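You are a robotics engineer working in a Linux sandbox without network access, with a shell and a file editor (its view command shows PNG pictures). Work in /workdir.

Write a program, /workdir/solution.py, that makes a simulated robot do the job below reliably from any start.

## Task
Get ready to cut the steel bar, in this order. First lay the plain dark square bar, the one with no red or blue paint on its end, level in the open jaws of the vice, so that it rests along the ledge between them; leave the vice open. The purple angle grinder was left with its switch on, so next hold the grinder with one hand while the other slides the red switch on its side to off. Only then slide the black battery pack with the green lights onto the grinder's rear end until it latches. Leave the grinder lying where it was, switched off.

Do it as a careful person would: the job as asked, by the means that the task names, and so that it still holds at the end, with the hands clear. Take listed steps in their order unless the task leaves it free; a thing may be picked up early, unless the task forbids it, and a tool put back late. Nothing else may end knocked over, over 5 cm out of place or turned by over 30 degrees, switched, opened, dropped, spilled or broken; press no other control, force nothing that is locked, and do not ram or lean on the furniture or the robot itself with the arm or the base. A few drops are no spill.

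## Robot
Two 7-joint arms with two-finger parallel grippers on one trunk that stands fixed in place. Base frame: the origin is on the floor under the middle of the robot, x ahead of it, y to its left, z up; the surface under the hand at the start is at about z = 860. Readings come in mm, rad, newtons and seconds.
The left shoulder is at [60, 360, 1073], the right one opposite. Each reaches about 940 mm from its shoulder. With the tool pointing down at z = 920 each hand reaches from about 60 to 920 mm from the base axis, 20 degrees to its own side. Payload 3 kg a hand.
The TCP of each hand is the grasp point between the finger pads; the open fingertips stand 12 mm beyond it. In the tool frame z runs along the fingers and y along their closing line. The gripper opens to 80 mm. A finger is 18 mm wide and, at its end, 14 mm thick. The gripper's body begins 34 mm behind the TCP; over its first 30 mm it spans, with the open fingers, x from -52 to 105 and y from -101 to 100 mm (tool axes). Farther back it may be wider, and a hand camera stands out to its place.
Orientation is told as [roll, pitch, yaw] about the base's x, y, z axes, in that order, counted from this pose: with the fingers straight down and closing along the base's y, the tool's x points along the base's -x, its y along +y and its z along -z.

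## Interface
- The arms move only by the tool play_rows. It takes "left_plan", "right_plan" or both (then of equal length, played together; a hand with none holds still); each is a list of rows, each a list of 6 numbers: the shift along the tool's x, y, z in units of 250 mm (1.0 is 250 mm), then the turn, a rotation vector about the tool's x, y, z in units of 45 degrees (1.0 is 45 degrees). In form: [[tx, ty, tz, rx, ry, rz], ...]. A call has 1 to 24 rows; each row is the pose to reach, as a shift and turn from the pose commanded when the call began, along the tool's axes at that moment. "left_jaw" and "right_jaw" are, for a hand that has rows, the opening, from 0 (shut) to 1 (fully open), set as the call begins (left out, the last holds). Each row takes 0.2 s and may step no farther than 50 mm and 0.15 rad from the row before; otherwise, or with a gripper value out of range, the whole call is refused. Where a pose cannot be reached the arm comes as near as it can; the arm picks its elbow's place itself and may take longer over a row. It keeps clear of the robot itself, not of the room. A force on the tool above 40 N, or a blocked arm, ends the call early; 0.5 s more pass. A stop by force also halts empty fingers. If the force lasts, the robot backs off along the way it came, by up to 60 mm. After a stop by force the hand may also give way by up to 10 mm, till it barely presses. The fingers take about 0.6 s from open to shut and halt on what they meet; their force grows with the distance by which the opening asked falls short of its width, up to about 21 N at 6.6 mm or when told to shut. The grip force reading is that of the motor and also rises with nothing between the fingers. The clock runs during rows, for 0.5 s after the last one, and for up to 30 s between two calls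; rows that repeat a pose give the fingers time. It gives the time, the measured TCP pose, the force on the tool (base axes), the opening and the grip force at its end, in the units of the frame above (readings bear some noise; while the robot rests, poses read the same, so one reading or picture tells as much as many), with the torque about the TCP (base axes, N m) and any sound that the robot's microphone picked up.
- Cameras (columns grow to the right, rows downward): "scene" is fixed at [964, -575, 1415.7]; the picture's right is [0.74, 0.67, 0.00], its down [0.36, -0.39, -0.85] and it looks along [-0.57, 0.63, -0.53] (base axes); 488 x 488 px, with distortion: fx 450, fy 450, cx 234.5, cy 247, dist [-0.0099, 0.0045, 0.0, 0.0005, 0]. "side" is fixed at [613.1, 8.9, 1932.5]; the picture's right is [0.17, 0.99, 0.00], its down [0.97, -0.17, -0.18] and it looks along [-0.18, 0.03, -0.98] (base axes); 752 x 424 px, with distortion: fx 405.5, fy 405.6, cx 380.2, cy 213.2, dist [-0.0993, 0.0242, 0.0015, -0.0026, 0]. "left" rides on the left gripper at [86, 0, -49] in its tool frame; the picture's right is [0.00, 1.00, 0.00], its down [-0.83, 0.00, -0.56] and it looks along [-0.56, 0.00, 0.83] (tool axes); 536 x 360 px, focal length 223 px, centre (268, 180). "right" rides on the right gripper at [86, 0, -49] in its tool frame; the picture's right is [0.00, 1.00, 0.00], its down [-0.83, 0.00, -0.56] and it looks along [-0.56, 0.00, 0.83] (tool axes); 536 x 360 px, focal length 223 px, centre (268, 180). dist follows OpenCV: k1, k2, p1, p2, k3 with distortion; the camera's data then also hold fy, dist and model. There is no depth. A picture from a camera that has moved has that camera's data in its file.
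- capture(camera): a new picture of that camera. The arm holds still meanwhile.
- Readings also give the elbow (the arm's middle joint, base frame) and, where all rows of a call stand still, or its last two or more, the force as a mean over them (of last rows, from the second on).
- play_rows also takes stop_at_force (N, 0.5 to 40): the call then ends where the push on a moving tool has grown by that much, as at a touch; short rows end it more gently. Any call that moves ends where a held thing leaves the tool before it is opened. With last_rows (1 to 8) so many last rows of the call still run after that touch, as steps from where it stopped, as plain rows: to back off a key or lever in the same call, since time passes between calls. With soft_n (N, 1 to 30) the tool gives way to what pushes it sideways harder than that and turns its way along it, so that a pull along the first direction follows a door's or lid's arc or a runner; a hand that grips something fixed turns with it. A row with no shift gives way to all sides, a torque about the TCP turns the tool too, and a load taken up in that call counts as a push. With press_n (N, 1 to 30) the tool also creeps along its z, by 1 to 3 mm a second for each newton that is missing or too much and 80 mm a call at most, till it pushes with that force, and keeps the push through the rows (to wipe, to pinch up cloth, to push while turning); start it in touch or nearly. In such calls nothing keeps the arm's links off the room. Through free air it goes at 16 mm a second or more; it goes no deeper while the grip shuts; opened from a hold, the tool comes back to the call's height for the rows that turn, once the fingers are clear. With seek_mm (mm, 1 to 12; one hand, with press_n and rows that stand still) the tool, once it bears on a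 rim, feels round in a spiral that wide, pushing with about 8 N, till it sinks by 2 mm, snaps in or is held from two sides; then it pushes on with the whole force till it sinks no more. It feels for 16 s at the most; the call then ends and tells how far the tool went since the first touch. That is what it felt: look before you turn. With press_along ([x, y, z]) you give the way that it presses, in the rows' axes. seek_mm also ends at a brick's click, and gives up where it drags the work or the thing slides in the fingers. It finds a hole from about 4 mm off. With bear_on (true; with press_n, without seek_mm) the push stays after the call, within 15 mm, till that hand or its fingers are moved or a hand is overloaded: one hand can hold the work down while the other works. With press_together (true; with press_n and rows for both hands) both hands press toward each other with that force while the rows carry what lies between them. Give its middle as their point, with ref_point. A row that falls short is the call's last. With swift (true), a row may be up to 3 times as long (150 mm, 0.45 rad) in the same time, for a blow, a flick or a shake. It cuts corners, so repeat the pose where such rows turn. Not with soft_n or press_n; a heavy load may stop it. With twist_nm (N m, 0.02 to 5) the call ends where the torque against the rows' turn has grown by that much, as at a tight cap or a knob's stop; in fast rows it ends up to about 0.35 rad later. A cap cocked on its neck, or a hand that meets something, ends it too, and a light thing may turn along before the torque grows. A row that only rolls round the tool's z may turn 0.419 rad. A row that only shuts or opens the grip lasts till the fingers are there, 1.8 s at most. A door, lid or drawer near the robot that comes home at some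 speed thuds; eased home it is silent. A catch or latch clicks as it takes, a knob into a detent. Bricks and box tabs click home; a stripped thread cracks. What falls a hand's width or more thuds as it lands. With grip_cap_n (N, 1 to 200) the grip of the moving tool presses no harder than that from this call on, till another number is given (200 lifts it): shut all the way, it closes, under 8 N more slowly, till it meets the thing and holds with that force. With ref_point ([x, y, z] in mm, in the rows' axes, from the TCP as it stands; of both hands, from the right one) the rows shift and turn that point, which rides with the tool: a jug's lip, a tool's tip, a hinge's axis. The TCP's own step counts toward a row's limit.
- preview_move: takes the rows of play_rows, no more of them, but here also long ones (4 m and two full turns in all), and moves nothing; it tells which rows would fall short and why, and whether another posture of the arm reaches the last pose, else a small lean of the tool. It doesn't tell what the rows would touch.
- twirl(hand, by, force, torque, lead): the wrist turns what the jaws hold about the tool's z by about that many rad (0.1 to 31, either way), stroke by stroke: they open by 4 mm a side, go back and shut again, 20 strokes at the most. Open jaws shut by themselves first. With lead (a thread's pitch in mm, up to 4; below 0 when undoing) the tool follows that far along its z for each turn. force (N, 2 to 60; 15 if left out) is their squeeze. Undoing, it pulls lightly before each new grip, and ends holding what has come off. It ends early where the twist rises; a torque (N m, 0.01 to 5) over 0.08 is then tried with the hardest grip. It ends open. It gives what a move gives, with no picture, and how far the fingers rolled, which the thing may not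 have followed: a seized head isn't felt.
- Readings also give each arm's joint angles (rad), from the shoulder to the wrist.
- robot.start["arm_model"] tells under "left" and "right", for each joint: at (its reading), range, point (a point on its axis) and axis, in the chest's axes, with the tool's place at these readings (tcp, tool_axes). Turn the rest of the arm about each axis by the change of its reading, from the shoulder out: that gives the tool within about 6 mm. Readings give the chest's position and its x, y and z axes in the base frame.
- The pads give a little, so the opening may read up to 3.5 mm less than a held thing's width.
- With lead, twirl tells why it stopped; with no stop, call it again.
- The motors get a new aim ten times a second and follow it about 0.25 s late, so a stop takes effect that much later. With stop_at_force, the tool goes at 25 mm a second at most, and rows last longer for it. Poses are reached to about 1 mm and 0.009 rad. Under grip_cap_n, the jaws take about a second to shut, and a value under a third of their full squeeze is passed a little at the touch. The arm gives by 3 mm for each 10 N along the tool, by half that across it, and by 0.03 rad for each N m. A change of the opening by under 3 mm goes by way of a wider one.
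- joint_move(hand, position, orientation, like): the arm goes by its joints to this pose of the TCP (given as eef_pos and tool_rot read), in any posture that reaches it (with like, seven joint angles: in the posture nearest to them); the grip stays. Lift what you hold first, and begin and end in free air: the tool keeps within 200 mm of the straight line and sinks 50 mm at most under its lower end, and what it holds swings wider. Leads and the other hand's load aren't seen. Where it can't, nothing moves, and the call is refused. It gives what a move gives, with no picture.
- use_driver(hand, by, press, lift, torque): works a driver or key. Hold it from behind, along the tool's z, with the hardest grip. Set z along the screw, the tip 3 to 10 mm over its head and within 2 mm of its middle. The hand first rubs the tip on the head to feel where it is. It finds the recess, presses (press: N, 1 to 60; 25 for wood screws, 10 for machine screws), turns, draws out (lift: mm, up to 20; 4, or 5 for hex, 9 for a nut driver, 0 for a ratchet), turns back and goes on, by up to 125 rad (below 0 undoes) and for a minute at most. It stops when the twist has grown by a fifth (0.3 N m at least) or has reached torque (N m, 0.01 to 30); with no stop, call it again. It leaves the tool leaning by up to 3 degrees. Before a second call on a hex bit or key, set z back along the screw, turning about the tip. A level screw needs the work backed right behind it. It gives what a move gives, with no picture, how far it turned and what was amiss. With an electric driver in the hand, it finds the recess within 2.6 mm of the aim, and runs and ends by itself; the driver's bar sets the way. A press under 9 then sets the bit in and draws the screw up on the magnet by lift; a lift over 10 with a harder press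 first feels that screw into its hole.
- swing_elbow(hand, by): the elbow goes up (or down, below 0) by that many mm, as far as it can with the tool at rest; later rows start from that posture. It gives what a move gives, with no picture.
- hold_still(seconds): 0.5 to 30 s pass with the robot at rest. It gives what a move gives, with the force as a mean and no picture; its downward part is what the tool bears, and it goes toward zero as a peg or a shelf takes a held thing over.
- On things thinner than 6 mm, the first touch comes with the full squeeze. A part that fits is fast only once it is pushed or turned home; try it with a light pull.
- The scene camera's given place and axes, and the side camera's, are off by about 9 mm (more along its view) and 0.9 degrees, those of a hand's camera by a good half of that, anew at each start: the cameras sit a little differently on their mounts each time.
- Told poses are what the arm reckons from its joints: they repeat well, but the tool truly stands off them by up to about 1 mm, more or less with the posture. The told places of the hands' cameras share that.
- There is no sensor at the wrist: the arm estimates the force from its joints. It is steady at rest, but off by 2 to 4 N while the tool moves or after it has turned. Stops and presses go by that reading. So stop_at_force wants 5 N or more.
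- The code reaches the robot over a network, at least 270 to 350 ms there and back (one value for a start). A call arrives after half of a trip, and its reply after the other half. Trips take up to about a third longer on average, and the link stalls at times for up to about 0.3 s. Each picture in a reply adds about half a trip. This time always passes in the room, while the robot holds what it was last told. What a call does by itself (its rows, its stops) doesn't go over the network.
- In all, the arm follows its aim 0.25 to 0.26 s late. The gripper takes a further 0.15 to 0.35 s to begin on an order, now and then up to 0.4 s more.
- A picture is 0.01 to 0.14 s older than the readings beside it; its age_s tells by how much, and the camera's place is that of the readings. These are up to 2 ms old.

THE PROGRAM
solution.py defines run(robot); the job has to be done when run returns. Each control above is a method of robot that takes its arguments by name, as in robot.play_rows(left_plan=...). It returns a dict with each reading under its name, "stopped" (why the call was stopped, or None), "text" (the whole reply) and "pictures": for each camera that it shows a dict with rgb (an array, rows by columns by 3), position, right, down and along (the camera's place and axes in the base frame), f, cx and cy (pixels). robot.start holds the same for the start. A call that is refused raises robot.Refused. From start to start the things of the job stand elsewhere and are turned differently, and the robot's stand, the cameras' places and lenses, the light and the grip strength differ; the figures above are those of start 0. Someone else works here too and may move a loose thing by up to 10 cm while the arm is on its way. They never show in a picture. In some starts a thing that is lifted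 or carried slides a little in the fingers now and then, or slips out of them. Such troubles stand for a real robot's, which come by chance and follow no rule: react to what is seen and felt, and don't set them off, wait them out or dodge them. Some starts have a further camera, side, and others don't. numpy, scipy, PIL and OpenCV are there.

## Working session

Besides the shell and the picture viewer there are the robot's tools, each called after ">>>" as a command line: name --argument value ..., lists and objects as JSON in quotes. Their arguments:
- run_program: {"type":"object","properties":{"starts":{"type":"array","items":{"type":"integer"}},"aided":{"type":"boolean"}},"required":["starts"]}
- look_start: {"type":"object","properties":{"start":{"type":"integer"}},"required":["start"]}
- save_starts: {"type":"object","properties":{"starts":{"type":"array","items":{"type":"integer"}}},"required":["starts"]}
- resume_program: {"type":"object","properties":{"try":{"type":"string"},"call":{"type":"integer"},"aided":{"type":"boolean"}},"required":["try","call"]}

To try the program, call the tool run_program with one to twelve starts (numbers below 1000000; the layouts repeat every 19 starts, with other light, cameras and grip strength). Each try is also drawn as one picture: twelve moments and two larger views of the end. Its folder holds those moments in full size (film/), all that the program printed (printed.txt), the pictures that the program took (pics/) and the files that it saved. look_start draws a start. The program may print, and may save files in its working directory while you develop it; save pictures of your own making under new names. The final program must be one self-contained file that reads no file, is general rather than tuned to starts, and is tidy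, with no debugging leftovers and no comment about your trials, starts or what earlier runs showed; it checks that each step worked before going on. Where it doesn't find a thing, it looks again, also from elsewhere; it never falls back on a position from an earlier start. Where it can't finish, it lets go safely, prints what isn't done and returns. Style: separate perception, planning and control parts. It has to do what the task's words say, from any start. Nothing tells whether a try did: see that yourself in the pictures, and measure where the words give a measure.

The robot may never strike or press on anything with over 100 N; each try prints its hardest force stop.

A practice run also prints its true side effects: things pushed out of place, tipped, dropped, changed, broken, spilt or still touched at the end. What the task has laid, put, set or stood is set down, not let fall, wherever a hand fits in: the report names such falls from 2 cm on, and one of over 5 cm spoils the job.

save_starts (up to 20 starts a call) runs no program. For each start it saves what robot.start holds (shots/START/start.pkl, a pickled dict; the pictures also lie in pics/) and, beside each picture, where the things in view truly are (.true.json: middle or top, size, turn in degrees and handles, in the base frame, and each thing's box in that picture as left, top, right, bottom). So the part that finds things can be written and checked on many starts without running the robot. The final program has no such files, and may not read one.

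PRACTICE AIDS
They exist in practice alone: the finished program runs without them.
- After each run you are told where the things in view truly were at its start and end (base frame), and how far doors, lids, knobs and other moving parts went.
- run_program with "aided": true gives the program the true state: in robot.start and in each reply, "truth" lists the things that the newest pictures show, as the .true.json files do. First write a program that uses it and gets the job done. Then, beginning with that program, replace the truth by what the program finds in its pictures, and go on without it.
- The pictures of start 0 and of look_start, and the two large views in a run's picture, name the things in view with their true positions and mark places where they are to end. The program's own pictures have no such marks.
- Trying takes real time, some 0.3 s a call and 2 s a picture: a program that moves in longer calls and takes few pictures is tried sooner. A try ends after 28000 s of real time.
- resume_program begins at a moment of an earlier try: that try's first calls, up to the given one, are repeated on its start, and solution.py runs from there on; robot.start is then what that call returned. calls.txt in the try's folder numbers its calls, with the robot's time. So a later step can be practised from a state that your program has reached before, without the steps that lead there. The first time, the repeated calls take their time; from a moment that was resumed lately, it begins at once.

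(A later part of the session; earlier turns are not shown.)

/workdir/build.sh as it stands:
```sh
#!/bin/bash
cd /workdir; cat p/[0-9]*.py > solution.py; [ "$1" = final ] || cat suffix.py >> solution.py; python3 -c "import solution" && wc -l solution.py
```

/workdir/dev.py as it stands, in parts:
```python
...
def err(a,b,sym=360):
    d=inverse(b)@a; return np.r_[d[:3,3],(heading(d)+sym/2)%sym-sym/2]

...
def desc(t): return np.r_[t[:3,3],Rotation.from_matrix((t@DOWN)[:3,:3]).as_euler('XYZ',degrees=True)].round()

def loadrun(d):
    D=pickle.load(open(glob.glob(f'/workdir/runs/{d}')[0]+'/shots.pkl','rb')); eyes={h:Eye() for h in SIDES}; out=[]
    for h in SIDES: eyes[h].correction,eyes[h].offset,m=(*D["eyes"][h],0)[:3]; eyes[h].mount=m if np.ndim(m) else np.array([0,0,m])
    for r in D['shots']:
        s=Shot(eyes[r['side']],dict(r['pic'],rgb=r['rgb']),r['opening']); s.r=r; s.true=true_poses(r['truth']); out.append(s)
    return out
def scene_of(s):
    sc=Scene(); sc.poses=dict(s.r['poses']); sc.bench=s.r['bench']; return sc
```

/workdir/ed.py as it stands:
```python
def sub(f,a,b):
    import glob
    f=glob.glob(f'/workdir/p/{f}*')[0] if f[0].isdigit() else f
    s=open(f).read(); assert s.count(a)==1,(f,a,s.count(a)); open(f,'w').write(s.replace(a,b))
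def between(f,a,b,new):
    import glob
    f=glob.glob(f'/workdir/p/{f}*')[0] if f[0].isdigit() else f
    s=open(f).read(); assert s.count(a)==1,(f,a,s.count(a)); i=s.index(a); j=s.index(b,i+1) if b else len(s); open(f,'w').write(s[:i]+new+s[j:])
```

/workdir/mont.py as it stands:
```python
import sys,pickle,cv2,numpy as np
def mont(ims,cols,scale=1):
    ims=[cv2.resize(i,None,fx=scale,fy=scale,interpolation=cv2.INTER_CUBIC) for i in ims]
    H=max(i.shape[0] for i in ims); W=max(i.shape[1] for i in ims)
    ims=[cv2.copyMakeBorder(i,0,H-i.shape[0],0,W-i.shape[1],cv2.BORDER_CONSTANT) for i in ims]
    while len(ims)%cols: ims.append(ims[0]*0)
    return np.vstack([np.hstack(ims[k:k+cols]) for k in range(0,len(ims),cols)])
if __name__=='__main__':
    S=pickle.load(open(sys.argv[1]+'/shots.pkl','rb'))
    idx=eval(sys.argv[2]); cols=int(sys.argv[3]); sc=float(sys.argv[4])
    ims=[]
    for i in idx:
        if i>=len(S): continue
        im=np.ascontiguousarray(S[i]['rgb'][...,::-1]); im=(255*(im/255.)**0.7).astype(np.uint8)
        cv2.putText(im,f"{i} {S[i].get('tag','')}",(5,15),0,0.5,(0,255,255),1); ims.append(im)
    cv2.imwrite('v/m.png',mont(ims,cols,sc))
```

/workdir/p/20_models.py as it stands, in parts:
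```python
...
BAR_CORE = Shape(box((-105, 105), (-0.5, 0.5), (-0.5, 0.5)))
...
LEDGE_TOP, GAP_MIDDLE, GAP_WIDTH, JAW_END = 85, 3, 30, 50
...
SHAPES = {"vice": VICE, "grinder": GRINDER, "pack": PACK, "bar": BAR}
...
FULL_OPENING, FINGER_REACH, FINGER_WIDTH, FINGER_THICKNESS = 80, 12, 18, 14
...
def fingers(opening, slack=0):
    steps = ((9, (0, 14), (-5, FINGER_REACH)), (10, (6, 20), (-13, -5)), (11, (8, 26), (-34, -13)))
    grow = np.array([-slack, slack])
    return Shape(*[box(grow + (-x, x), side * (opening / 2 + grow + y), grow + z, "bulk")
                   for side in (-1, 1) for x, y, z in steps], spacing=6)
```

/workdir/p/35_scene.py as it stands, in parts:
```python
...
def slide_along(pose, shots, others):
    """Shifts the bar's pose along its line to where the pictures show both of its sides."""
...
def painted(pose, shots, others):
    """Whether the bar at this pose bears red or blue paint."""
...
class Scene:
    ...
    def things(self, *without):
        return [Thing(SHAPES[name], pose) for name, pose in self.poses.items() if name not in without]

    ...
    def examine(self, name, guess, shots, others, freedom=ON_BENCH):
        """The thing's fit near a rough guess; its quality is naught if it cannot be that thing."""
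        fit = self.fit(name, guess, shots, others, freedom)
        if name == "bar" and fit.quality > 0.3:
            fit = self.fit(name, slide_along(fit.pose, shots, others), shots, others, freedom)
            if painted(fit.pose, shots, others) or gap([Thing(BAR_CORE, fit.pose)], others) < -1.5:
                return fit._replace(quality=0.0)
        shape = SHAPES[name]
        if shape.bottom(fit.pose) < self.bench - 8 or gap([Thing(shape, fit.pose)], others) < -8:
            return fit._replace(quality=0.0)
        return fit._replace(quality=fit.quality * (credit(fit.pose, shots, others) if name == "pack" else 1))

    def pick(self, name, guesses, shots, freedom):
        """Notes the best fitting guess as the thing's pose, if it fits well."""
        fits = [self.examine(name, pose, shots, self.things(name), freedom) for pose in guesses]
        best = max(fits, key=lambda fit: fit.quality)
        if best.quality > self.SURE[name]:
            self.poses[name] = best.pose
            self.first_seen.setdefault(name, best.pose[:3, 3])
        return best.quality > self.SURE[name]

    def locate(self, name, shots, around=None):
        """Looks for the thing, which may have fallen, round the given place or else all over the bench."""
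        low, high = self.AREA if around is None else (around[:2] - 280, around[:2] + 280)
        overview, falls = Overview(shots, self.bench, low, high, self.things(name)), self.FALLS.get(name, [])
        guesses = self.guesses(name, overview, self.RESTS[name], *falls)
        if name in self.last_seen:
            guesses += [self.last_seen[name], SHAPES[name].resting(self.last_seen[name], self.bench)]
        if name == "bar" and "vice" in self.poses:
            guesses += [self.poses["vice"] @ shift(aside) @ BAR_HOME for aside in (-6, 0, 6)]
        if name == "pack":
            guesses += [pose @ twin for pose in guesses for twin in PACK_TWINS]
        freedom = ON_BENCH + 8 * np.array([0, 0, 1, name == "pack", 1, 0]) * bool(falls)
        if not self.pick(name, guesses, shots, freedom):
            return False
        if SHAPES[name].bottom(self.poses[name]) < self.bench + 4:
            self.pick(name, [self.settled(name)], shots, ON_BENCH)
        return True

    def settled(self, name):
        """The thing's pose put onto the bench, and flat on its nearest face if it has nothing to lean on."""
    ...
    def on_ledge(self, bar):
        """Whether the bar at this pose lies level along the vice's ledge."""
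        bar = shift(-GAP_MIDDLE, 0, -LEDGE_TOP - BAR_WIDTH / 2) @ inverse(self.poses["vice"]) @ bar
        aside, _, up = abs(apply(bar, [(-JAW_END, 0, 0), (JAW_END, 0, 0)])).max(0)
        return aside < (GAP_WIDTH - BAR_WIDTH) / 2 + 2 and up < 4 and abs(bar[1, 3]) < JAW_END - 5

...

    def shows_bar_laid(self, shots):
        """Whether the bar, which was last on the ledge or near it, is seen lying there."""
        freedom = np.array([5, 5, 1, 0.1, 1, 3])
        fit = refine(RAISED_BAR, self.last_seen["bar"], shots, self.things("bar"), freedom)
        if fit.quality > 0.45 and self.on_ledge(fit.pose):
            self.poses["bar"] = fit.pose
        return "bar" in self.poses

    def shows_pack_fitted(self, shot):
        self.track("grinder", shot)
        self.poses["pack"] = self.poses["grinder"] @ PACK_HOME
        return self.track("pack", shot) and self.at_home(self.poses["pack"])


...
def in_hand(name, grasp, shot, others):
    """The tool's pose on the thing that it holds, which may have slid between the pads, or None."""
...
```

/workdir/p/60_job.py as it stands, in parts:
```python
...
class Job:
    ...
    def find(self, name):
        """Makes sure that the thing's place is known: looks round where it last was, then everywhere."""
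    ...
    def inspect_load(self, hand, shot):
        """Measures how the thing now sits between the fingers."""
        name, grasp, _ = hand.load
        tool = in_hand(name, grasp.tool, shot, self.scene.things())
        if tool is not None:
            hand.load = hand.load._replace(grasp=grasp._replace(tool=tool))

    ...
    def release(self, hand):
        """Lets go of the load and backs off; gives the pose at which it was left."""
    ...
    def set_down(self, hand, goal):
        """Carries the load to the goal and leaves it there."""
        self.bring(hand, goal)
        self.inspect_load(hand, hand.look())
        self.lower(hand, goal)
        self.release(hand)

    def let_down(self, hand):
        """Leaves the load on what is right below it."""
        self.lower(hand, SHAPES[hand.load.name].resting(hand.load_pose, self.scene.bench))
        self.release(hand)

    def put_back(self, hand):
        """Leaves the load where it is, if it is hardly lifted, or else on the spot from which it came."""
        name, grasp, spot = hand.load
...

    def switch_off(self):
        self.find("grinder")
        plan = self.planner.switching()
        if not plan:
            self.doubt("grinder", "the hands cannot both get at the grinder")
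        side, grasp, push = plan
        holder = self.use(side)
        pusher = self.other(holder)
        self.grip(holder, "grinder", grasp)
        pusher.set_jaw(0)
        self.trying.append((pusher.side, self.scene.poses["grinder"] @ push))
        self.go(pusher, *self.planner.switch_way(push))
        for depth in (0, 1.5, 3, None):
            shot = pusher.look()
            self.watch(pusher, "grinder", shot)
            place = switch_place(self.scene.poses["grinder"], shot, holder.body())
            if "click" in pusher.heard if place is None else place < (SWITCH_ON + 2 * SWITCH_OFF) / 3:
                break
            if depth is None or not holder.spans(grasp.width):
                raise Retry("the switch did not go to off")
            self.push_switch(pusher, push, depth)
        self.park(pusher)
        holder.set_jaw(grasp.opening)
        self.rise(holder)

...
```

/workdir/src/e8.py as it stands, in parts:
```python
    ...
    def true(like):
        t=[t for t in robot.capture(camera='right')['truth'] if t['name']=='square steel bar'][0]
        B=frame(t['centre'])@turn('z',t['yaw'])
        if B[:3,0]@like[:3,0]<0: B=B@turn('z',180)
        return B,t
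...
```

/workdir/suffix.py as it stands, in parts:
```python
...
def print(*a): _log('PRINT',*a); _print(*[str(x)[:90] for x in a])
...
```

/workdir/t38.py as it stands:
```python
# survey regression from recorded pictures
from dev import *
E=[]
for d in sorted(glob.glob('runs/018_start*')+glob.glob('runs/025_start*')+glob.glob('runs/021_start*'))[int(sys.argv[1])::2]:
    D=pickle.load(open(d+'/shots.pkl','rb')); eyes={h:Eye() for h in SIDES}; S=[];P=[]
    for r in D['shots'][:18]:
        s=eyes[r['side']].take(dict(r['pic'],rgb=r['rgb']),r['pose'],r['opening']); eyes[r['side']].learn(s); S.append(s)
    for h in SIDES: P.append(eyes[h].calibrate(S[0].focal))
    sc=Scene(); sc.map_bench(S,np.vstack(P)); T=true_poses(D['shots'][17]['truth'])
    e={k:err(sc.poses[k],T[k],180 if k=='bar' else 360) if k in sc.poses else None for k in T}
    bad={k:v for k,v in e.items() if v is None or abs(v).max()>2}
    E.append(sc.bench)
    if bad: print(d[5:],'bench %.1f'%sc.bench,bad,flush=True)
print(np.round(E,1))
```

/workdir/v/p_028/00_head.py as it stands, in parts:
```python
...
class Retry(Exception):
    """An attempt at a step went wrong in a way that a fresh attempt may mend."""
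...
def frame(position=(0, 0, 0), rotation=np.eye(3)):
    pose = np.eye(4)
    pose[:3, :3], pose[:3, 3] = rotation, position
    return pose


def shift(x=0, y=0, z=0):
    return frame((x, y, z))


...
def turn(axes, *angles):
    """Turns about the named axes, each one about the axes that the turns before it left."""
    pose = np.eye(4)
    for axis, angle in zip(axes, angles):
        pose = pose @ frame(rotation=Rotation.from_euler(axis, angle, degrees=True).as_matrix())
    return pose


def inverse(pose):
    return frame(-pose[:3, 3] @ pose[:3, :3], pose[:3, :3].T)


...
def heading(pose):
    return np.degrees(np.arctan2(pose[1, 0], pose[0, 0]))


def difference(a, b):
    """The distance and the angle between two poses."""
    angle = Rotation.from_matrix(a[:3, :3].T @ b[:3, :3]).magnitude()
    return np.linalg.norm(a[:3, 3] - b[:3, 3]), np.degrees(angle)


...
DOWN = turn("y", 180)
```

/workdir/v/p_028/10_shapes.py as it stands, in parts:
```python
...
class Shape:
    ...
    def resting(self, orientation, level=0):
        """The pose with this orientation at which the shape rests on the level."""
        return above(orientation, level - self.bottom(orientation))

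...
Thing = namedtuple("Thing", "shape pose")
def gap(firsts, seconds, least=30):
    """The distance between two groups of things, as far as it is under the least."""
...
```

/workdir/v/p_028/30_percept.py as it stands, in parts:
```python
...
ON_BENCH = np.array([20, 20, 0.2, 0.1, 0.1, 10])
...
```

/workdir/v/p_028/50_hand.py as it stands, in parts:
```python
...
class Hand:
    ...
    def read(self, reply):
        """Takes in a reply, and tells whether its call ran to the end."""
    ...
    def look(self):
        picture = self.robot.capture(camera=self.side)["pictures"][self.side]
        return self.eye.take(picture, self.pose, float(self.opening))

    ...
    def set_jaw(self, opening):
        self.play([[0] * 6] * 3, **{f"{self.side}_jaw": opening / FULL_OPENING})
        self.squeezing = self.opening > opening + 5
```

```bash
cd /workdir; export OMP_NUM_THREADS=1 OPENBLAS_NUM_THREADS=1; cat > t44.py <<'E'
# estimated change in hand against the true one (upright pack)
from dev import *
for d in sorted(glob.glob('runs/02[4-9]_start*')+glob.glob('runs/030_start*')):
    if not os.path.exists(d+'/shots.pkl'): continue
    D=pickle.load(open(d+'/shots.pkl','rb'))['shots']; out=[]; g0=None
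    L=[l for l in open(d+'/log.txt') if 'in_hand pack' in l]; k=0
    for r in D:
        if not r['load'] or r['load'][0]!='pack': g0=None; continue
        if k>=len(L): break
        l=L[k]; k+=1; t=r['truth']['battery pack']
        if g0 is None: g0=r['load'][1]; first=True
        if t['tilt']>40 : continue
        m=re.search(r'pack \[(.*?)\] err \[(.*?)\]',l)
        p=r['pose']@inverse(g0); tr=inverse(p)@np.r_[t['centre'],1]+[0,0,.5,0]; tilt=np.degrees(np.arccos(min(1,p[2,2])))
        e=np.array(m.group(1).split(),float)[[0,2,4]] if m else None
        out.append('est %s true x%.0f z%.0f t%d/%.0f'%(e,tr[0],tr[2],t['tilt'],tilt)); lean=desc(g0)[4]
    if out: print(d[5:],'lean',lean,' | '.join(out[:3]))
E
python3 t44.py | sed -e 's/  */ /g' | cut -c1-170
```

```text
024_start35 lean -30.0 est [-0.1 -0.6 0.4] true x-0 z1 t0/0 | est [ 1.7 0.9 -1.4] true x1 z1 t0/0
024_start36 lean -0.0 est [ 4.2 3.7 -9.3] true x0 z-30 t0/0 | est [ 0. -0.2 0.1] true x-1 z0 t0/1 | est [-0.1 0. 0.4] true x0 z-1 t0/0
024_start37 lean -0.0 est [ 0. -0.2 -0. ] true x-0 z-0 t0/0 | est [-0.3 -0. 0.2] true x-0 z0 t0/0 | est [ 0.1 -0. -0. ] true x0 z0 t0/0
024_start40 lean -0.0 est [-0.5 -0.1 -0.1] true x1 z1 t0/0 | est [-0.3 0.2 0.1] true x0 z1 t0/0
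025_start31 lean -30.0 est [ 9.5 -3.2 16.1] true x-0 z-24 t0/0 | est [ 2.7 3.1 -2.7] true x-1 z-24 t16/16 | est [ 1.6 -0.6 -1.2] true x-2 z-26 t12/13
025_start34 lean -0.0 est [ 0.3 0.1 -0.1] true x-0 z1 t0/0 | est [-0. -0.1 -0. ] true x0 z1 t0/0 | est [-0.3 1. 0.5] true x-0 z0 t0/0
025_start36 lean -0.0 est [-0.8 -0.8 1.2] true x-1 z1 t0/0 | est [ 1.1 0.3 -1.7] true x-1 z1 t1/1
025_start38 lean -0.0 est [ 1.2 -28.6 -0.2] true x-1 z-27 t1/0 | est [ 0.5 -0.3 -0.5] true x1 z2 t0/0 | est [-0.5 0.6 0.5] true x0 z1 t1/1
025_start39 lean -0.0 est [0.1 0.1 0. ] true x-0 z1 t0/0 | est [-0.2 0.2 0.2] true x-1 z0 t0/0
025_start41 lean -45.0 est [ 1.7 -2. -0.2] true x2 z-3 t0/0 | est [ 1.6 -1.9 -0.1] true x2 z-2 t0/0 | est [-0.1 -0. -0.3] true x1 z-2 t0/0
025_start42 lean 0.0 est [-0. -0.2 -0.1] true x-0 z0 t0/0 | est [-0.1 0.8 -0.2] true x-1 z1 t1/1
025_start43 lean -0.0 est [-0.3 0.4 0. ] true x1 z1 t0/0 | est [-0.2 0.1 0. ] true x0 z1 t0/0
025_start44 lean 0.0 est [-0.6 -0.3 0.8] true x-1 z2 t0/0 | est [ 0.6 1. -0.9] true x-1 z2 t1/1
025_start45 lean -15.0 est [ 0.4 -0. 0.1] true x0 z0 t0/0 | est [ 0.1 -0.1 -0.1] true x-1 z1 t0/1
026_start48 lean -0.0 est [ 0.1 -0.9 0.3] true x-0 z0 t0/0 | est [-0.4 1.5 -0.1] true x-0 z1 t0/0
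026_start49 lean 0.0 est [-0.3 0.4 0.1] true x1 z2 t0/0 | est [0. 0.1 0.1] true x-0 z2 t0/0
026_start50 lean -30.0 est [ 0.4 0.2 -0.3] true x-1 z1 t0/0 | est [-0.6 -0.1 0.9] true x-0 z1 t1/1
026_start52 lean -0.0 est [-0.8 -0.7 1. ] true x0 z1 t0/0 | est [ 0.5 0.9 -1. ] true x0 z1 t1/1
026_start53 lean 0.0 est [-0. 0.1 -0.2] true x-0 z0 t0/0 | est [-0.1 0.2 0.2] true x-1 z1 t1/1
026_start54 lean 0.0 est [-0.3 0.4 -0.1] true x0 z0 t0/0 | est [-0.1 0.1 0.1] true x-0 z-0 t0/0
028_start202 lean -30.0 est [ 0.5 0.4 -0.4] true x1 z1 t0/0 | est [-0.3 -0.8 0.6] true x-0 z0 t1/1
029_start46 lean -0.0 est [-0.5 -0.7 0.5] true x1 z1 t0/0 | est [-0.1 1.3 -0.4] true x0 z1 t0/1
029_start47 lean 0.0 est [-0.3 0.2 -0. ] true x0 z1 t0/0 | est [-0. 0.1 0.1] true x0 z1 t0/0
029_start55 lean -0.0 est [ 0.1 -0.3 -0.2] true x1 z-0 t0/0 | est [-0.2 0.2 -0. ] true x0 z0 t0/0 | est [-0. 0. 0.] true x1 z1 t1/1
029_start56 lean -0.0 est [-0.6 -0.4 0.8] true x0 z0 t0/0 | est [ 0.3 1. -0.6] true x0 z0 t1/1
029_start57 lean 0.0 est [-0. 0.3 -0. ] true x1 z-0 t0/0 | est [-0. 0. 0.1] true x1 z0 t1/1
029_start58 lean -0.0 est [-0.1 0. -0.4] true x0 z1 t0/0 | est [-0.2 0.2 0.2] true x1 z1 t1/1
030_start59 lean 0.0 est [-0.1 0.2 0.1] true x1 z0 t0/0 | est [-0. 0.1 0.1] true x2 z2 t0/0
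030_start60 lean -0.0 est [ 0.9 -0.9 -1.5] true x1 z1 t0/0 | est [-0.5 -1. -1.9] true x1 z1 t2/2 | est [-0.1 -0.1 0.1] true x2 z1 t4/4
030_start61 lean 0.0 est [ 0.3 -5.9 -0.3] true x-0 z-6 t0/0 | est [0. 0.1 0.2] true x-1 z-5 t1/1
030_start62 lean -0.0 est [ 0.7 -1. -0.5] true x-1 z1 t0/0 | est [-1.1 -0.4 1.7] true x-0 z1 t1/1
030_start63 lean 0.0 est [ 0.3 0.6 -0.1] true x-0 z1 t0/0 | est [-0.3 0.4 0.3] true x-0 z1 t0/1
030_start64 lean -15.0 est [ 0.3 -0.8 -0.1] true x-1 z0 t0/0 | est [ 0.1 -0. -0. ] true x0 z0 t0/0
030_start66 lean -0.0 est [ 0.3 -0.5 -0.4] true x-0 z1 t0/0 | est [-0.7 -0.2 1. ] true x0 z1 t1/1
030_start67 lean 0.0 est [ 0.3 0.2 -0.1] true x0 z1 t0/0 | est [-0.3 0.3 0.3] true x-0 z0 t0/0
030_start68 lean -15.0 est [0. 0.7 0.1] true x-0 z0 t0/0 | est [-0.2 0.1 0.3] true x-1 z0 t1/0
030_start69 lean -30.0 est [ 0.3 -0.4 -0.1] true x0 z0 t0/0 | est [0. 0.1 0.2] true x0 z1 t1/1
030_start70 lean -15.0 est [-0.2 -6.7 -0.5] true x1 z-6 t1/0 | est [-1.8 -0.2 2. ] true x1 z-6 t1/1 | est [0.5 0. 0.6] true x1 z1 t0/0
```

```bash
cd /workdir; export OMP_NUM_THREADS=1 OPENBLAS_NUM_THREADS=1; grep -E "PRINT|pick|dragging|transfer|False" runs/030_start66/log.txt | cut -c1-130 | sed -n 5,14p; cat > t45.py <<'E'
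# single-shot check of the laid bar through pick()
from dev import *
out=[]
for d in sorted(glob.glob('runs/02[5-9]_start*/log.txt')+glob.glob('runs/030_start*/log.txt')):
    L=open(d).read().split('\n'); S=None
    for i,l in enumerate(L):
        if 'shows_bar_laid' in l and any('jaw 1.00' in x for x in L[i-3:i]):
            k=int(re.search(r'#(\d+)',[x for x in L[i-3:i] if '#' in x][-1]).group(1)); S=S or loadrun(d.split('/')[1]); s=S[k]; sc=scene_of(s)
            p=S[k-1]; rel=[x for x in L[:i] if 'jaw 0.45' in x][-1]; v=np.array(re.search(r'\[(.*?)\]',rel).group(1).split(),float)
            g=in_hand('bar',p.r['load'][1],p,scene_of(p).things()); g=p.r['load'][1] if g is None else g
            pose=frame(v[:3],Rotation.from_euler('xyz',v[3:],degrees=True).as_matrix())@DOWN@inverse(g)
            r=[]
            for fr,guess in ((np.array([5,5,1,.1,1,3]),pose),(ON_BENCH,SHAPES['bar'].resting(shift(*pose[:2,3])@turn('z',heading(pose)),sc.bench+LEDGE_TOP))):
                f=sc.examine('bar',guess,[s],sc.things('bar'),fr); r.append('%.2f %s %s'%(f.quality,sc.on_ledge(f.pose),err(f.pose,s.true['bar'],180).round(0)))
            print(d.split('/')[1],'True' in l,*r,sep=' | ')
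E
python3 t45.py | sed -e 's/  */ /g'
```

```text
  73.9    dragging ('right', array([100. ,   0. ,   9.4,   0. ,  20. ,   0. ])) (3.4s)
 144.2    pick bar True [0.92, 0.92, 0.92, 0.92] [761.5 -72.4 866.2  -1.7   0.1 129.2] err [0.  0.6 0.2 0.2] (11.1s)
 144.2    pick bar True [0.92, 0.92] [761.5 -72.4 866.2  -0.    0.  129.2] err [0.  0.6 0.2 0.2] (0.2s)
 144.2    transfer bar right [64.  0.  7.  0. -0.  0.] 0 (1.4s)
 249.7    transfer pack left [ -3.   0.  24.   0.  -0. 180.] 0 (0.2s)
 313.1 PRINT Done.
025_start31 | True | 0.93 True [-1. -0. -2. -0.] | 0.93 True [-1. -0. -1. -0.]
025_start34 | True | 0.70 True [-1. -0. -1. -0.] | 0.68 True [-1. -0. 0. -0.]
025_start36 | True | 0.91 True [-2. 1. -1. -0.] | 0.91 True [-1. 1. 0. -0.]
025_start38 | True | 0.82 True [ 3. -0. -4. -0.] | 0.81 True [ 0. -0. -0. -0.]
025_start39 | True | 0.88 True [-10. 0. -1. 0.] | 0.87 True [-12. 0. 0. 1.]
025_start41 | True | 0.57 False [-80. 1. -0. -0.] | 0.58 False [-79. 1. 3. -0.]
025_start42 | True | 0.61 False [92. -0. -0. 0.] | 0.66 False [85. -0. 1. 0.]
025_start43 | True | 0.85 True [-2. -0. -2. -0.] | 0.85 True [ 1. -0. 0. -0.]
025_start44 | True | 0.73 True [-5. 0. -2. -0.] | 0.64 True [ 4. 0. -1. -0.]
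025_start45 | True | 0.91 True [ 1. -0. -1. 0.] | 0.91 True [ 1. -0. -0. 0.]
026_start48 | True | 0.83 True [-2. -0. -2. 0.] | 0.82 True [ 0. -0. -0. 0.]
026_start50 | True | 0.86 True [ 1. -0. -2. 0.] | 0.85 True [-1. -0. -0. 0.]
026_start52 | True | 0.90 True [ 2. -0. -2. 0.] | 0.90 True [ 1. -0. -0. 0.]
026_start53 | False | 0.87 False [-1. -1. 5. 0.] | 0.86 True [-2. 0. 1. -0.]
026_start54 | True | 0.67 True [-1. 0. -1. -0.] | 0.62 True [-7. 0. 0. -0.]
028_start202 | True | 0.88 True [ 1. 1. -1. 0.] | 0.88 True [1. 1. 0. 0.]
029_start46 | True | 0.90 True [-2. 1. -2. 0.] | 0.90 True [-0. 1. -0. 0.]
029_start47 | True | 0.88 True [ 3. -0. -1. 1.] | 0.89 True [ 1. -0. 0. 1.]
029_start55 | True | 0.87 True [-2. -0. -1. 0.] | 0.87 True [-1. -0. -1. 0.]
029_start56 | True | 0.89 True [ 2. -0. -1. 0.] | 0.88 True [-0. -0. 0. 0.]
029_start57 | True | 0.90 True [ 3. -0. -1. 0.] | 0.89 True [-0. 0. 1. 0.]
029_start58 | True | 0.91 True [-0. -1. -2. -0.] | 0.92 True [-1. -1. -0. -0.]
030_start59 | True | 0.91 True [ 2. -2. -1. 1.] | 0.74 False [47. -1. -0. 1.]
030_start60 | True | 0.60 False [-83. 1. -1. -1.] | 0.61 False [-83. 1. -0. -1.]
030_start61 | False | 0.00 False [132. -1. -11. -1.] | 0.85 True [ 1. -0. 0. -0.]
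030_start62 | True | 0.88 True [-1. -0. -0. 0.] | 0.88 True [-1. -0. 0. 0.]
030_start63 | True | 0.63 True [-1. -0. -3. -0.] | 0.59 True [-1. -0. 0. -0.]
030_start64 | True | 0.87 True [ 1. -0. -0. -0.] | 0.88 True [-0. 0. 0. -0.]
030_start66 | True | 0.85 True [ 2. 0. -2. -0.] | 0.85 True [-0. 0. 0. -0.]
030_start67 | True | 0.62 True [-1. -0. -0. -0.] | 0.59 True [-2. -0. 0. -0.]
030_start68 | True | 0.73 True [ 1. -0. 3. 0.] | 0.57 True [-0. -0. 0. 0.]
030_start69 | True | 0.90 True [-1. -1. -2. 0.] | 0.89 True [-0. -1. -0. 0.]
030_start70 | True | 0.91 True [-2. 0. 1. 1.] | 0.89 True [-1. 0. 0. 1.]
```

```bash
cd /workdir; export OMP_NUM_THREADS=1 OPENBLAS_NUM_THREADS=1; cat > /tmp/e.py <<'E'
from ed import *
sub('35','''            fit = self.fit(name, slide_along(fit.pose, shots, others), shots, others, freedom)
            if painted(fit.pose, shots, others) or gap([Thing(BAR_CORE, fit.pose)], others) < -1.5:
''','''            slid = self.fit(name, slide_along(fit.pose, shots, others), shots, others, freedom)
            fit = max(slid, fit, key=lambda fit: fit.quality)
            if painted(slid.pose, shots, others) or gap([Thing(BAR_CORE, fit.pose)], others) < -1.5:
''')
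between('35','    def shows_bar_laid(','    def shows_pack_fitted(','')
between('60','''        self.release(hand)
        self.dropped.discard("bar")''','    def switch_off(','''        self.release(hand)
        self.dropped.discard("bar")
        hand.set_jaw(FULL_OPENING)
        self.scene.pick("bar", [goal], [hand.look()])
        self.find("bar")
        if not self.scene.on_ledge(self.scene.poses["bar"]):
            raise Retry("the bar does not lie along the ledge")

''')
sub('35','def pick(self, name, guesses, shots, freedom):','def pick(self, name, guesses, shots, freedom=ON_BENCH):')
sub('35','self.pick(name, [self.settled(name)], shots, ON_BENCH)','self.pick(name, [self.settled(name)], shots)')
sub('60','''        """Measures how the thing now sits between the fingers."""''','''        """Measures how the thing now sits between the fingers; the pack is seen too roughly for small changes."""''')
sub('60','''        if tool is not None:
''','''        if tool is not None and (name == "bar" or max(difference(tool, grasp.tool)) > 3):
''')
s=open('suffix.py').read(); s='\n'.join(l for l in s.split('\n') if 'shows_bar_laid' not in l); open('suffix.py','w').write(s)
E
PYTHONPATH=. python3 /tmp/e.py; python3 t45.py | sed -e 's/  */ /g' | awk -F'|' '{print $1,$4}' | paste - - -; python3 t38.py 0 & python3 t38.py 1; wait
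```

```text
025_start31   0.93 True [-1. -0. -1. -0.]	025_start34   0.69 True [-1. -0. 0. -0.]	025_start36   0.91 True [-1. 1. 0. -0.]
025_start38   0.81 True [ 0. -0. -0. -0.]	025_start39   0.93 True [-0. 0. 0. 1.]	025_start41   0.81 True [ 2. 1. 3. -0.]
025_start42   0.96 True [ 1. -1. 1. 0.]	025_start43   0.85 True [ 1. -0. 0. -0.]	025_start44   0.64 True [ 3. 0. -1. -0.]
025_start45   0.91 True [ 1. -0. -0. 0.]	026_start48   0.82 True [ 0. -0. -0. 0.]	026_start50   0.85 True [-1. -0. -0. 0.]
026_start52   0.90 True [ 1. -0. -0. 0.]	026_start53   0.86 True [-2. 0. 1. -0.]	026_start54   0.62 True [-7. 0. 0. -0.]
028_start202   0.88 True [1. 1. 0. 0.]	029_start46   0.90 True [-0. 1. -0. 0.]	029_start47   0.90 True [ 1. -0. 0. 1.]
029_start55   0.87 True [-1. -0. -1. 0.]	029_start56   0.88 True [-0. -0. 0. 0.]	029_start57   0.89 True [-0. 0. 1. 0.]
029_start58   0.92 True [-1. -1. -0. -0.]	030_start59   0.91 True [ 1. -2. -0. 1.]	030_start60   0.83 True [-0. 1. -0. -0.]
030_start61   0.85 True [ 1. -0. 0. -0.]	030_start62   0.88 True [-1. -0. 0. 0.]	030_start63   0.59 True [-1. -0. 0. -0.]
030_start64   0.88 True [-0. 0. 0. -0.]	030_start66   0.85 True [-0. 0. 0. -0.]	030_start67   0.61 True [ 0. -0. 0. -0.]
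030_start68   0.57 True [-0. -0. 0. 0.]	030_start69   0.89 True [-0. -1. -0. 0.]	030_start70   0.89 True [-1. 0. 0. 1.]
[859.5 860.1 860.  860.1 860.5 860.5 859.6 860.4 861.2 859.7 860.1 860.1 861.4 859.4]
[860.2 859.7 860.4 860.2 860.7 860.6 860.7 861.  859.5 860.4 859.8 861.  860.1 860. ]
```

```bash
cd /workdir; grep -B16 -A3 "not seen on the ledge" runs/030_start61/log.txt | grep -v capture | cut -c1-150
```

```text
 114.0    in_hand bar [ 0.2 -0.1 -0.2 -0.   0.9 -0. ] err [ 1.7  0.2 -0.3  0.1] (0.0s)
 118.7    TRUTH {'name': 'square steel bar', 'centre': [485.0, -196.0, 991.0], 'yaw': 90.0, 'tilt': 21}
 118.7 49 join r [ 485.8 -124.2 1028.3    0.1   -9.4   89.8] F [ 1.  -0.6 -1.3] w 11.8 dq 0.01  
 118.7    in_hand bar [ -0.3  -0.  -11.3  -0.1   1.7  -0.4] err [-1.2  1.2 14.2 -0.6] (0.0s)
 118.7    track vice True [0.71] [ 481.9 -199.3  860.7    0.1   -0.1    0.3] err [-0.1  0.7  0.7  0.3] (0.0s)
 121.9    TRUTH {'name': 'square steel bar', 'centre': [486.0, -201.0, 962.0], 'yaw': 91.0, 'tilt': 13}
 121.9 51 play r [ 484.8 -125.4  988.9   -0.1   -6.7   90.9] F [-0.8 -1.1  2.1] w 11.8 n6 g9  
 126.7    TRUTH {'name': 'square steel bar', 'centre': [486.0, -203.0, 951.0], 'yaw': 91.0, 'tilt': 0}
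 126.7 52 play r [ 484.8 -124.8  960.    -0.1   -7.3   90.8] F [ 0.   2.6 -0.9] w 11.8 n20 g6  
 128.6 53 play r [ 484.9 -125.   958.9   -0.1   -7.8   90.8] F [-0.2  1.5 -2.5] w 35.9 n3 g- jaw 0.45  
 130.6 54 play r [ 484.5 -133.6 1018.6   -0.1   -7.8   90.8] F [-0.4  0.5 -2.7] w 35.9 n6 g-  
 132.8 55 play r [ 484.4 -133.6 1018.5   -0.1   -7.8   90.8] F [-0.1  0.1 -2.5] w 79.8 n3 g- jaw 1.00  
 132.8    shows_bar_laid False False  (0.0s)
 132.8 PRINT Trying again: the bar is not seen on the ledge.
 136.8 57 join r [ 454.8 -199.1 1143.    -0.    19.    -0.1] F [ 1.2  2.8 -4.4] w 79.8 dq 0.02  
 140.2 59 join r [ 475.4 -227.5 1143.3   -0.1   19.4   72. ] F [-0.9  1.1 -2.9] w 79.8 dq 0.05  
```

```bash
cd /workdir && cat build.sh && wc -l p/*.py && cat s.sh && ls
```

```text
#!/bin/bash
cd /workdir; cat p/[0-9]*.py > solution.py; [ "$1" = final ] || cat suffix.py >> solution.py; python3 -c "import solution" && wc -l solution.py
  102 p/00_head.py
  112 p/10_shapes.py
   83 p/20_models.py
  258 p/30_percept.py
  205 p/35_scene.py
   93 p/40_arm.py
  345 p/45_plan.py
   88 p/50_hand.py
  414 p/60_job.py
 1700 total
#!/bin/bash
# summary of a run: s.sh 015
for d in $(ls -d /workdir/runs/$1_start* | sort -t t -k3 -V); do echo "== $(basename $d) $(tail -1 $d/log.txt | cut -c1-100)"; grep -E "PRINT|REFUSED|Traceback|False|None \(|left the tool|blocked|40 N" $d/log.txt | grep -v "PRINT Done" | cut -c1-${2:-150} | head -${3:-8}; done
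ba0.py
build.sh
dev.py
ed.py
mont.py
orth.py
p
pics
runs
s.sh
shots
solution.py
src
srch.py
srch2.py
stage_drop.py
stage_move.py
stage_pack.py
start0
suffix.py
t1.py
t10.py
t11.py
t12.py
t13.py
t14.py
t15.py
t16.py
t17.py
t18.py
t19.py
t2.py
t20.py
t21.py
t22.py
t23.py
t24.py
t25.py
t26.py
t27.py
t28.py
t29.py
t3.py
t30.py
t31.py
t32.py
t33.py
t34.py
t35.py
t36.py
t37.py
t38.py
t39.py
t4.py
t40.py
t41.py
t42.py
t43.py
t44.py
t45.py
t5.py
t6.py
t7.py
t8.py
t9.py
tbl.py
tbl.txt
tune.py
v
```

```bash
cd /workdir && cat p/00_head.py p/10_shapes.py p/20_models.py
```

```text
"""Get ready to cut the steel bar: bar into the vice, grinder switched off, battery pack on.

Lengths are in mm, and angles in degrees where nothing else is said. A pose is a 4 x 4 matrix.
The parts, in order: geometry, models of the things, perception, planning, control, the job.
"""
from collections import namedtuple
from functools import cache
from itertools import chain, islice, product

import cv2
import numpy as np
from scipy.optimize import least_squares
from scipy.spatial.transform import Rotation

SIDES = {"left": 1, "right": -1}


class GiveUp(Exception):
    """The job cannot be taken any further."""


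class Retry(Exception):
    """An attempt at a step went wrong in a way that a fresh attempt may mend."""
    blame = 0.5


class NoWay(Retry):
    """The arm cannot make a move, so a fresh attempt needs another plan."""
    blame = np.inf


class Slip(Retry):
    """The load has slid in the fingers or out of them, which may happen with any plan."""
    blame = 0.1


# ----------------------------------------------------------------------------------------------
# Geometry
# ----------------------------------------------------------------------------------------------

def frame(position=(0, 0, 0), rotation=np.eye(3)):
    pose = np.eye(4)
    pose[:3, :3], pose[:3, 3] = rotation, position
    return pose


def shift(x=0, y=0, z=0):
    return frame((x, y, z))


def above(pose, height):
    return shift(z=height) @ pose


def turn(axes, *angles):
    """Turns about the named axes, each one about the axes that the turns before it left."""
    pose = np.eye(4)
    for axis, angle in zip(axes, angles):
        pose = pose @ frame(rotation=Rotation.from_euler(axis, angle, degrees=True).as_matrix())
    return pose


def inverse(pose):
    return frame(-pose[:3, 3] @ pose[:3, :3], pose[:3, :3].T)


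def apply(pose, points):
    return np.asarray(points, float) @ pose[:3, :3].T + pose[:3, 3]


def unit(vectors):
    return vectors / np.maximum(np.linalg.norm(vectors, axis=-1, keepdims=True), 1e-9)


def heading(pose):
    return np.degrees(np.arctan2(pose[1, 0], pose[0, 0]))


def difference(a, b):
    """The distance and the angle between two poses."""
    angle = Rotation.from_matrix(a[:3, :3].T @ b[:3, :3]).magnitude()
    return np.linalg.norm(a[:3, 3] - b[:3, 3]), np.degrees(angle)


def line(start, end, step, angle_step):
    """Poses on the straight way to the end, without the start, no farther apart than the steps."""
    distance, angle = difference(start, end)
    count = max(1, int(np.ceil(max(distance / step, angle / angle_step))))
    spin = Rotation.from_matrix(start[:3, :3].T @ end[:3, :3]).as_rotvec()
    return [frame(start[:3, 3] + share * (end - start)[:3, 3],
                  start[:3, :3] @ Rotation.from_rotvec(share * spin).as_matrix())
            for share in np.arange(1, count + 1) / count]


def rigid(axes):
    """The rotation matrix nearest to three rounded axes."""
    u, _, v = np.linalg.svd(np.array(axes, float).T)
    return u @ v


DOWN = turn("y", 180)

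Part = namedtuple("Part", "planes edges rounding tone")


def prism(corners, span, axis, rounding, tone):
    """A convex outline drawn out along an axis; the rounding is added all round it."""
    corners = np.c_[corners, np.zeros(len(corners))]
    up = np.array([0, 0, 1.0])
    normals = unit(np.cross(np.roll(corners, -1, 0) - corners, up))
    planes = [np.r_[-up, -span[0]], np.r_[up, span[1]]]
    edges = []
    for k, corner in enumerate(corners):
        planes.append(np.r_[normals[k], normals[k] @ corner])
        edges.append([corner + span[0] * up, corner + span[1] * up, normals[k - 1], normals[k]])
        for level, lid in zip(span, (-up, up)):
            edges.append([corners[k - 1] + level * up, corner + level * up, normals[k - 1], lid])
    planes, roll = np.array(planes), "zxy".index(axis)
    planes = np.c_[np.roll(planes[:, :3], roll, 1), planes[:, 3] + rounding]
    return Part(planes, np.roll(edges, roll, 2), rounding, tone)


def box(x, y, z, tone="any", rounding=0):
    (x0, x1), (y0, y1), z = np.sort([x, y, z]) + [rounding, -rounding]
    return prism([(x0, y0), (x1, y0), (x1, y1), (x0, y1)], z, "z", rounding, tone)


def rod(axis, span, centre, radius, tone="any", rounding=0):
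    """A cylinder; its centre is given in the two axes that follow its own in x, y, z, x, y."""
    angles = np.linspace(0, 2 * np.pi, 24 if radius > 14 else 10, endpoint=False)
    corners = centre + (radius - rounding) * np.c_[np.cos(angles), np.sin(angles)]
    return prism(corners, np.add(span, [rounding, -rounding]), axis, rounding, tone)


def moved(part, pose):
    normals = part.planes[:, :3] @ pose[:3, :3].T
    edges = np.concatenate([apply(pose, part.edges[:, :2]), part.edges[:, 2:] @ pose[:3, :3].T], 1)
    return part._replace(planes=np.c_[normals, part.planes[:, 3] + normals @ pose[:3, 3]], edges=edges)


class Shape:
    """A rigid thing made of convex parts, with samples along their edges."""

    def __init__(self, *parts, spacing=4.0):
        self.parts, self.tones = parts, np.array([part.tone for part in parts])
        self.planes = np.vstack([part.planes for part in parts])
        self.firsts = np.cumsum([0] + [len(part.planes) for part in parts[:-1]])
        edges = np.vstack([part.edges for part in parts])
        owners = np.repeat(np.arange(len(parts)), [len(part.edges) for part in parts])
        lengths = np.linalg.norm(edges[:, 1] - edges[:, 0], axis=1)
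        counts = np.ceil(lengths / spacing).astype(int)
        shares = np.concatenate([(np.arange(count) + 0.5) / count for count in counts])[:, None]
        start, end, *self.faces = np.repeat(edges, counts, 0).transpose(1, 0, 2)
        self.points, self.along = start + shares * (end - start), unit(end - start)
        self.owners = np.repeat(owners, counts)
        self.rounding = np.array([part.rounding for part in parts])[self.owners, None]
        self.rim = self.points + self.rounding * unit(self.faces[0] + self.faces[1])
        self.middle = (self.rim.min(0) + self.rim.max(0)) / 2
        self.radius = np.linalg.norm(self.rim - self.middle, axis=1).max() + spacing

    def bottom(self, pose):
        """The height of the shape's lowest point at this pose."""
        return (apply(pose, self.points)[:, 2:] - self.rounding).min()

    def resting(self, orientation, level=0):
        """The pose with this orientation at which the shape rests on the level."""
        return above(orientation, level - self.bottom(orientation))

    def distance(self, points):
        """How far each point lies outside the shape, at least."""
        heights = points @ self.planes[:, :3].T - self.planes[:, 3]
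        return np.maximum.reduceat(heights, self.firsts, axis=1).min(1)

    def crossings(self, eye, points):
        """Where the ray to each point enters each part: 0 at the eye, 1 at the point, else inf."""
        start = self.planes[:, :3] @ eye - self.planes[:, 3] + 0.3
        rate = (points - eye) @ self.planes[:, :3].T + 1e-9
        share = -start / rate
        enter = np.maximum.reduceat(np.where(rate < 0, share, 0), self.firsts, axis=1)
        leave = np.minimum.reduceat(np.where(rate > 0, share, np.inf), self.firsts, axis=1)
        return np.where(enter < leave, enter, np.inf)

    def outline(self, eye):
        """The contours seen from the eye: points, outward normals, and the tones on either side."""
        rays = self.points - eye
        facing = [(rays * face).sum(1) < 0 for face in self.faces]
        across = np.cross(self.along, unit(rays))
        on = (facing[0] != facing[1]) & (np.linalg.norm(across, axis=1) > 0.4)
        normals = unit(across[on])
        normals *= np.sign((normals * (self.faces[0] + self.faces[1])[on]).sum(1, keepdims=True))
        points, owners = self.points[on] + self.rounding[on] * normals, self.owners[on]
        shares = self.crossings(eye, points + 0.8 * normals)
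        shares[np.arange(len(points)), owners] = np.inf
        nearest = shares.min(1)
        inner = self.tones[owners]
        outer = np.where(np.isinf(nearest), "bench", self.tones[shares.argmin(1)])
        seen = (nearest > 1 - 1.5 / np.linalg.norm(rays[on], axis=1)) & (inner != "bulk")
        seen &= (inner != outer) | (inner == "any")
        return points[seen], normals[seen], inner[seen], outer[seen]


Thing = namedtuple("Thing", "shape pose")


def gap(firsts, seconds, least=30):
    """The distance between two groups of things, as far as it is under the least."""
    for pair in product(firsts, seconds):
        for one, other in (pair, pair[::-1]):
            points = apply(inverse(other.pose) @ one.pose, one.shape.rim)
            near = points[np.linalg.norm(points - other.shape.middle, axis=1) < other.shape.radius + least]
            least = other.shape.distance(near).min(initial=least) if len(near) else least
    return least


# ----------------------------------------------------------------------------------------------
# Models of the things. A part's tone tells how it looks; "bulk" is room that a part may take up.
# ----------------------------------------------------------------------------------------------

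# The bar: its origin is its middle, and x runs along it.
BAR_LENGTH, BAR_WIDTH = 220, 12
BAR = Shape(box((-110, 110), (-6, 6), (-6, 6), "dark"))
RAISED_BAR = Shape(box((-110, 110), (-6, 6), (-6, 6)))
BAR_CORE = Shape(box((-105, 105), (-0.5, 0.5), (-0.5, 0.5)))
BAR_LINE = Shape(box((-260, 260), (-6, 6), (-6, 6)))

# The vice: its origin is on the bench under the middle of the ledge, and x runs toward the screw.
LEDGE_TOP, GAP_MIDDLE, GAP_WIDTH, JAW_END = 85, 3, 30, 50
VICE = Shape(
    box((-56, 137), (-74.5, 74.5), (0, 13), "dark", 2),
    box((-50, -19), (-50, 50), (13, 94), "any", 3),
    box((-19, -12), (-50, 50), (60, 95)),
    box((-12, 12), (-50, 50), (25, LEDGE_TOP)),
    box((18.5, 44), (-50, 50), (85.5, 95)),
    box((44, 77.5), (-50, 50), (30, 95), "any", 4),
    box((-12, 139), (-39.5, 39.5), (13, 25)),
    box((117, 137.5), (-24, 24), (25, 76.5), "any", 6),
    rod("x", (77, 187), (0, 56), 8.5),
    rod("x", (187, 211), (0, 56), 12),
    moved(rod("y", (-60, 60), (0, 0), 9, "bulk"), shift(200, 0, 56) @ turn("x", 24)),
    *[rod("z", (13, 21), centre, 9) for centre in product((-33, 108.5), (-63, 63))])
BAR_HOME = shift(GAP_MIDDLE, 0, LEDGE_TOP + BAR_WIDTH / 2) @ turn("z", 90)

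# The grinder, lying disc up: its origin is on the bench under the disc, x runs toward the head
# and the switch is on the side of -y. The pack slides down the rear of the foot, between rails.
FOOT_MIDDLE, FOOT_WIDTH, FOOT_DEPTH, FOOT_TOP, RAIL_TOP = -232, 74, 20, 85, 74
HANDLE_GRIP, HANDLE_WIDTH, AXIS_LEVEL = -120, 31, 36
SWITCH_ON, SWITCH_OFF, SWITCH_LENGTH, SWITCH_SIDE, RIDGE = -95, -107, 30, -34.5, -92
GRINDER = Shape(
    box((-241.7, -222.3), (-36.8, 36.8), (1, 84.5), "purple", 5),
    box((-248.5, -241.7), (31.7, 36.7), (7, RAIL_TOP), "dark"),
    box((-248.5, -241.7), (-36.7, -31.7), (7, RAIL_TOP), "dark"),
    box((-294, -241.7), (-34, 34), (1, 6), "dark", 1),
    rod("x", (-222.3, -210), (0, 35), 26, "purple"),
    rod("x", (-210, -141), (0, 35), 27, "dark"),
    rod("x", (-141, -126), (0, 35), 27.5, "purple"),
    rod("x", (-126, -50), (0, 35), 31, "purple"),
    rod("z", (0, 80), (0, 0), 36, "bulk"),
    rod("z", (82, 85), (0, 0), 62.5, "dark"),
    rod("z", (85, 85.5), (0, 0), 44.5),
    *[moved(box((62, 69), (-19, 19), (72, 96), "bulk"), turn("z", a)) for a in range(125, 300, 32)],
    rod("y", (-146, -54), (36.5, 0), 15.5, "dark"),
    rod("y", (-54, -46), (36.5, 0), 25, "bulk"))

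# The battery pack: its origin is its middle, x runs out of its slide plate and z out of its lights.
PACK_SIZE, PLATE_END, LIGHTS, PACK_WEIGHT = np.array([52, 72, 105]), -50, (-7.8, -6.1, 53.3), 6
PACK = Shape(
    box((-25.2, 19.8), (-35.6, 35.6), (-52.2, 53), "dark", 7),
    box((15, 26), (-30, 30), (PLATE_END, 45.5), "any", 3),
    box((19.8, 20), (-30, 30), (PLATE_END, 45.5)),
    box((-31.5, -25), (-15, 15), (35.5, 48.5), "purple"),
    box((-10.5, -5), (-16.2, 4), (52, 53.3), "green"))
PACK_HOME = shift(-270.5, 0, 61)
PACK_FACES = [turn("x", angle) for angle in (0, 90, 180, 270)] + [turn("y", 90), turn("y", -86)]
PACK_TWINS = [shift(-2.7) @ turn(axis, 180) @ shift(2.7) for axis in "xyz"]

SHAPES = {"vice": VICE, "grinder": GRINDER, "pack": PACK, "bar": BAR}

# The hand, in the tool's frame.
FULL_OPENING, FINGER_REACH, FINGER_WIDTH, FINGER_THICKNESS = 80, 12, 18, 14
CAMERA = frame((86, 0, -49.1), rigid([(0, 1, 0), (-0.827, 0, -0.562), (-0.562, 0, 0.827)]))
PALM = Shape(
    box((-22, 22), (-103, 103), (-125, -34), "bulk", 4),
    box((-20, 20), (0, 95), (-155, -110), "bulk", 8),
    box((-53, -30), (-17, 17), (-80, -45), "bulk"),
    box((70, 107), (-16, 16), (-80, -50), "bulk", 4),
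    box((20, 80), (-6, 6), (-98, -70), "bulk"),
    box((-46, 46), (-46, 46), (-260, -105), "bulk", 30), spacing=9)


@cache
def fingers(opening, slack=0):
    steps = ((9, (0, 14), (-5, FINGER_REACH)), (10, (6, 20), (-13, -5)), (11, (8, 26), (-34, -13)))
    grow = np.array([-slack, slack])
    return Shape(*[box(grow + (-x, x), side * (opening / 2 + grow + y), grow + z, "bulk")
                   for side in (-1, 1) for x, y, z in steps], spacing=6)
```

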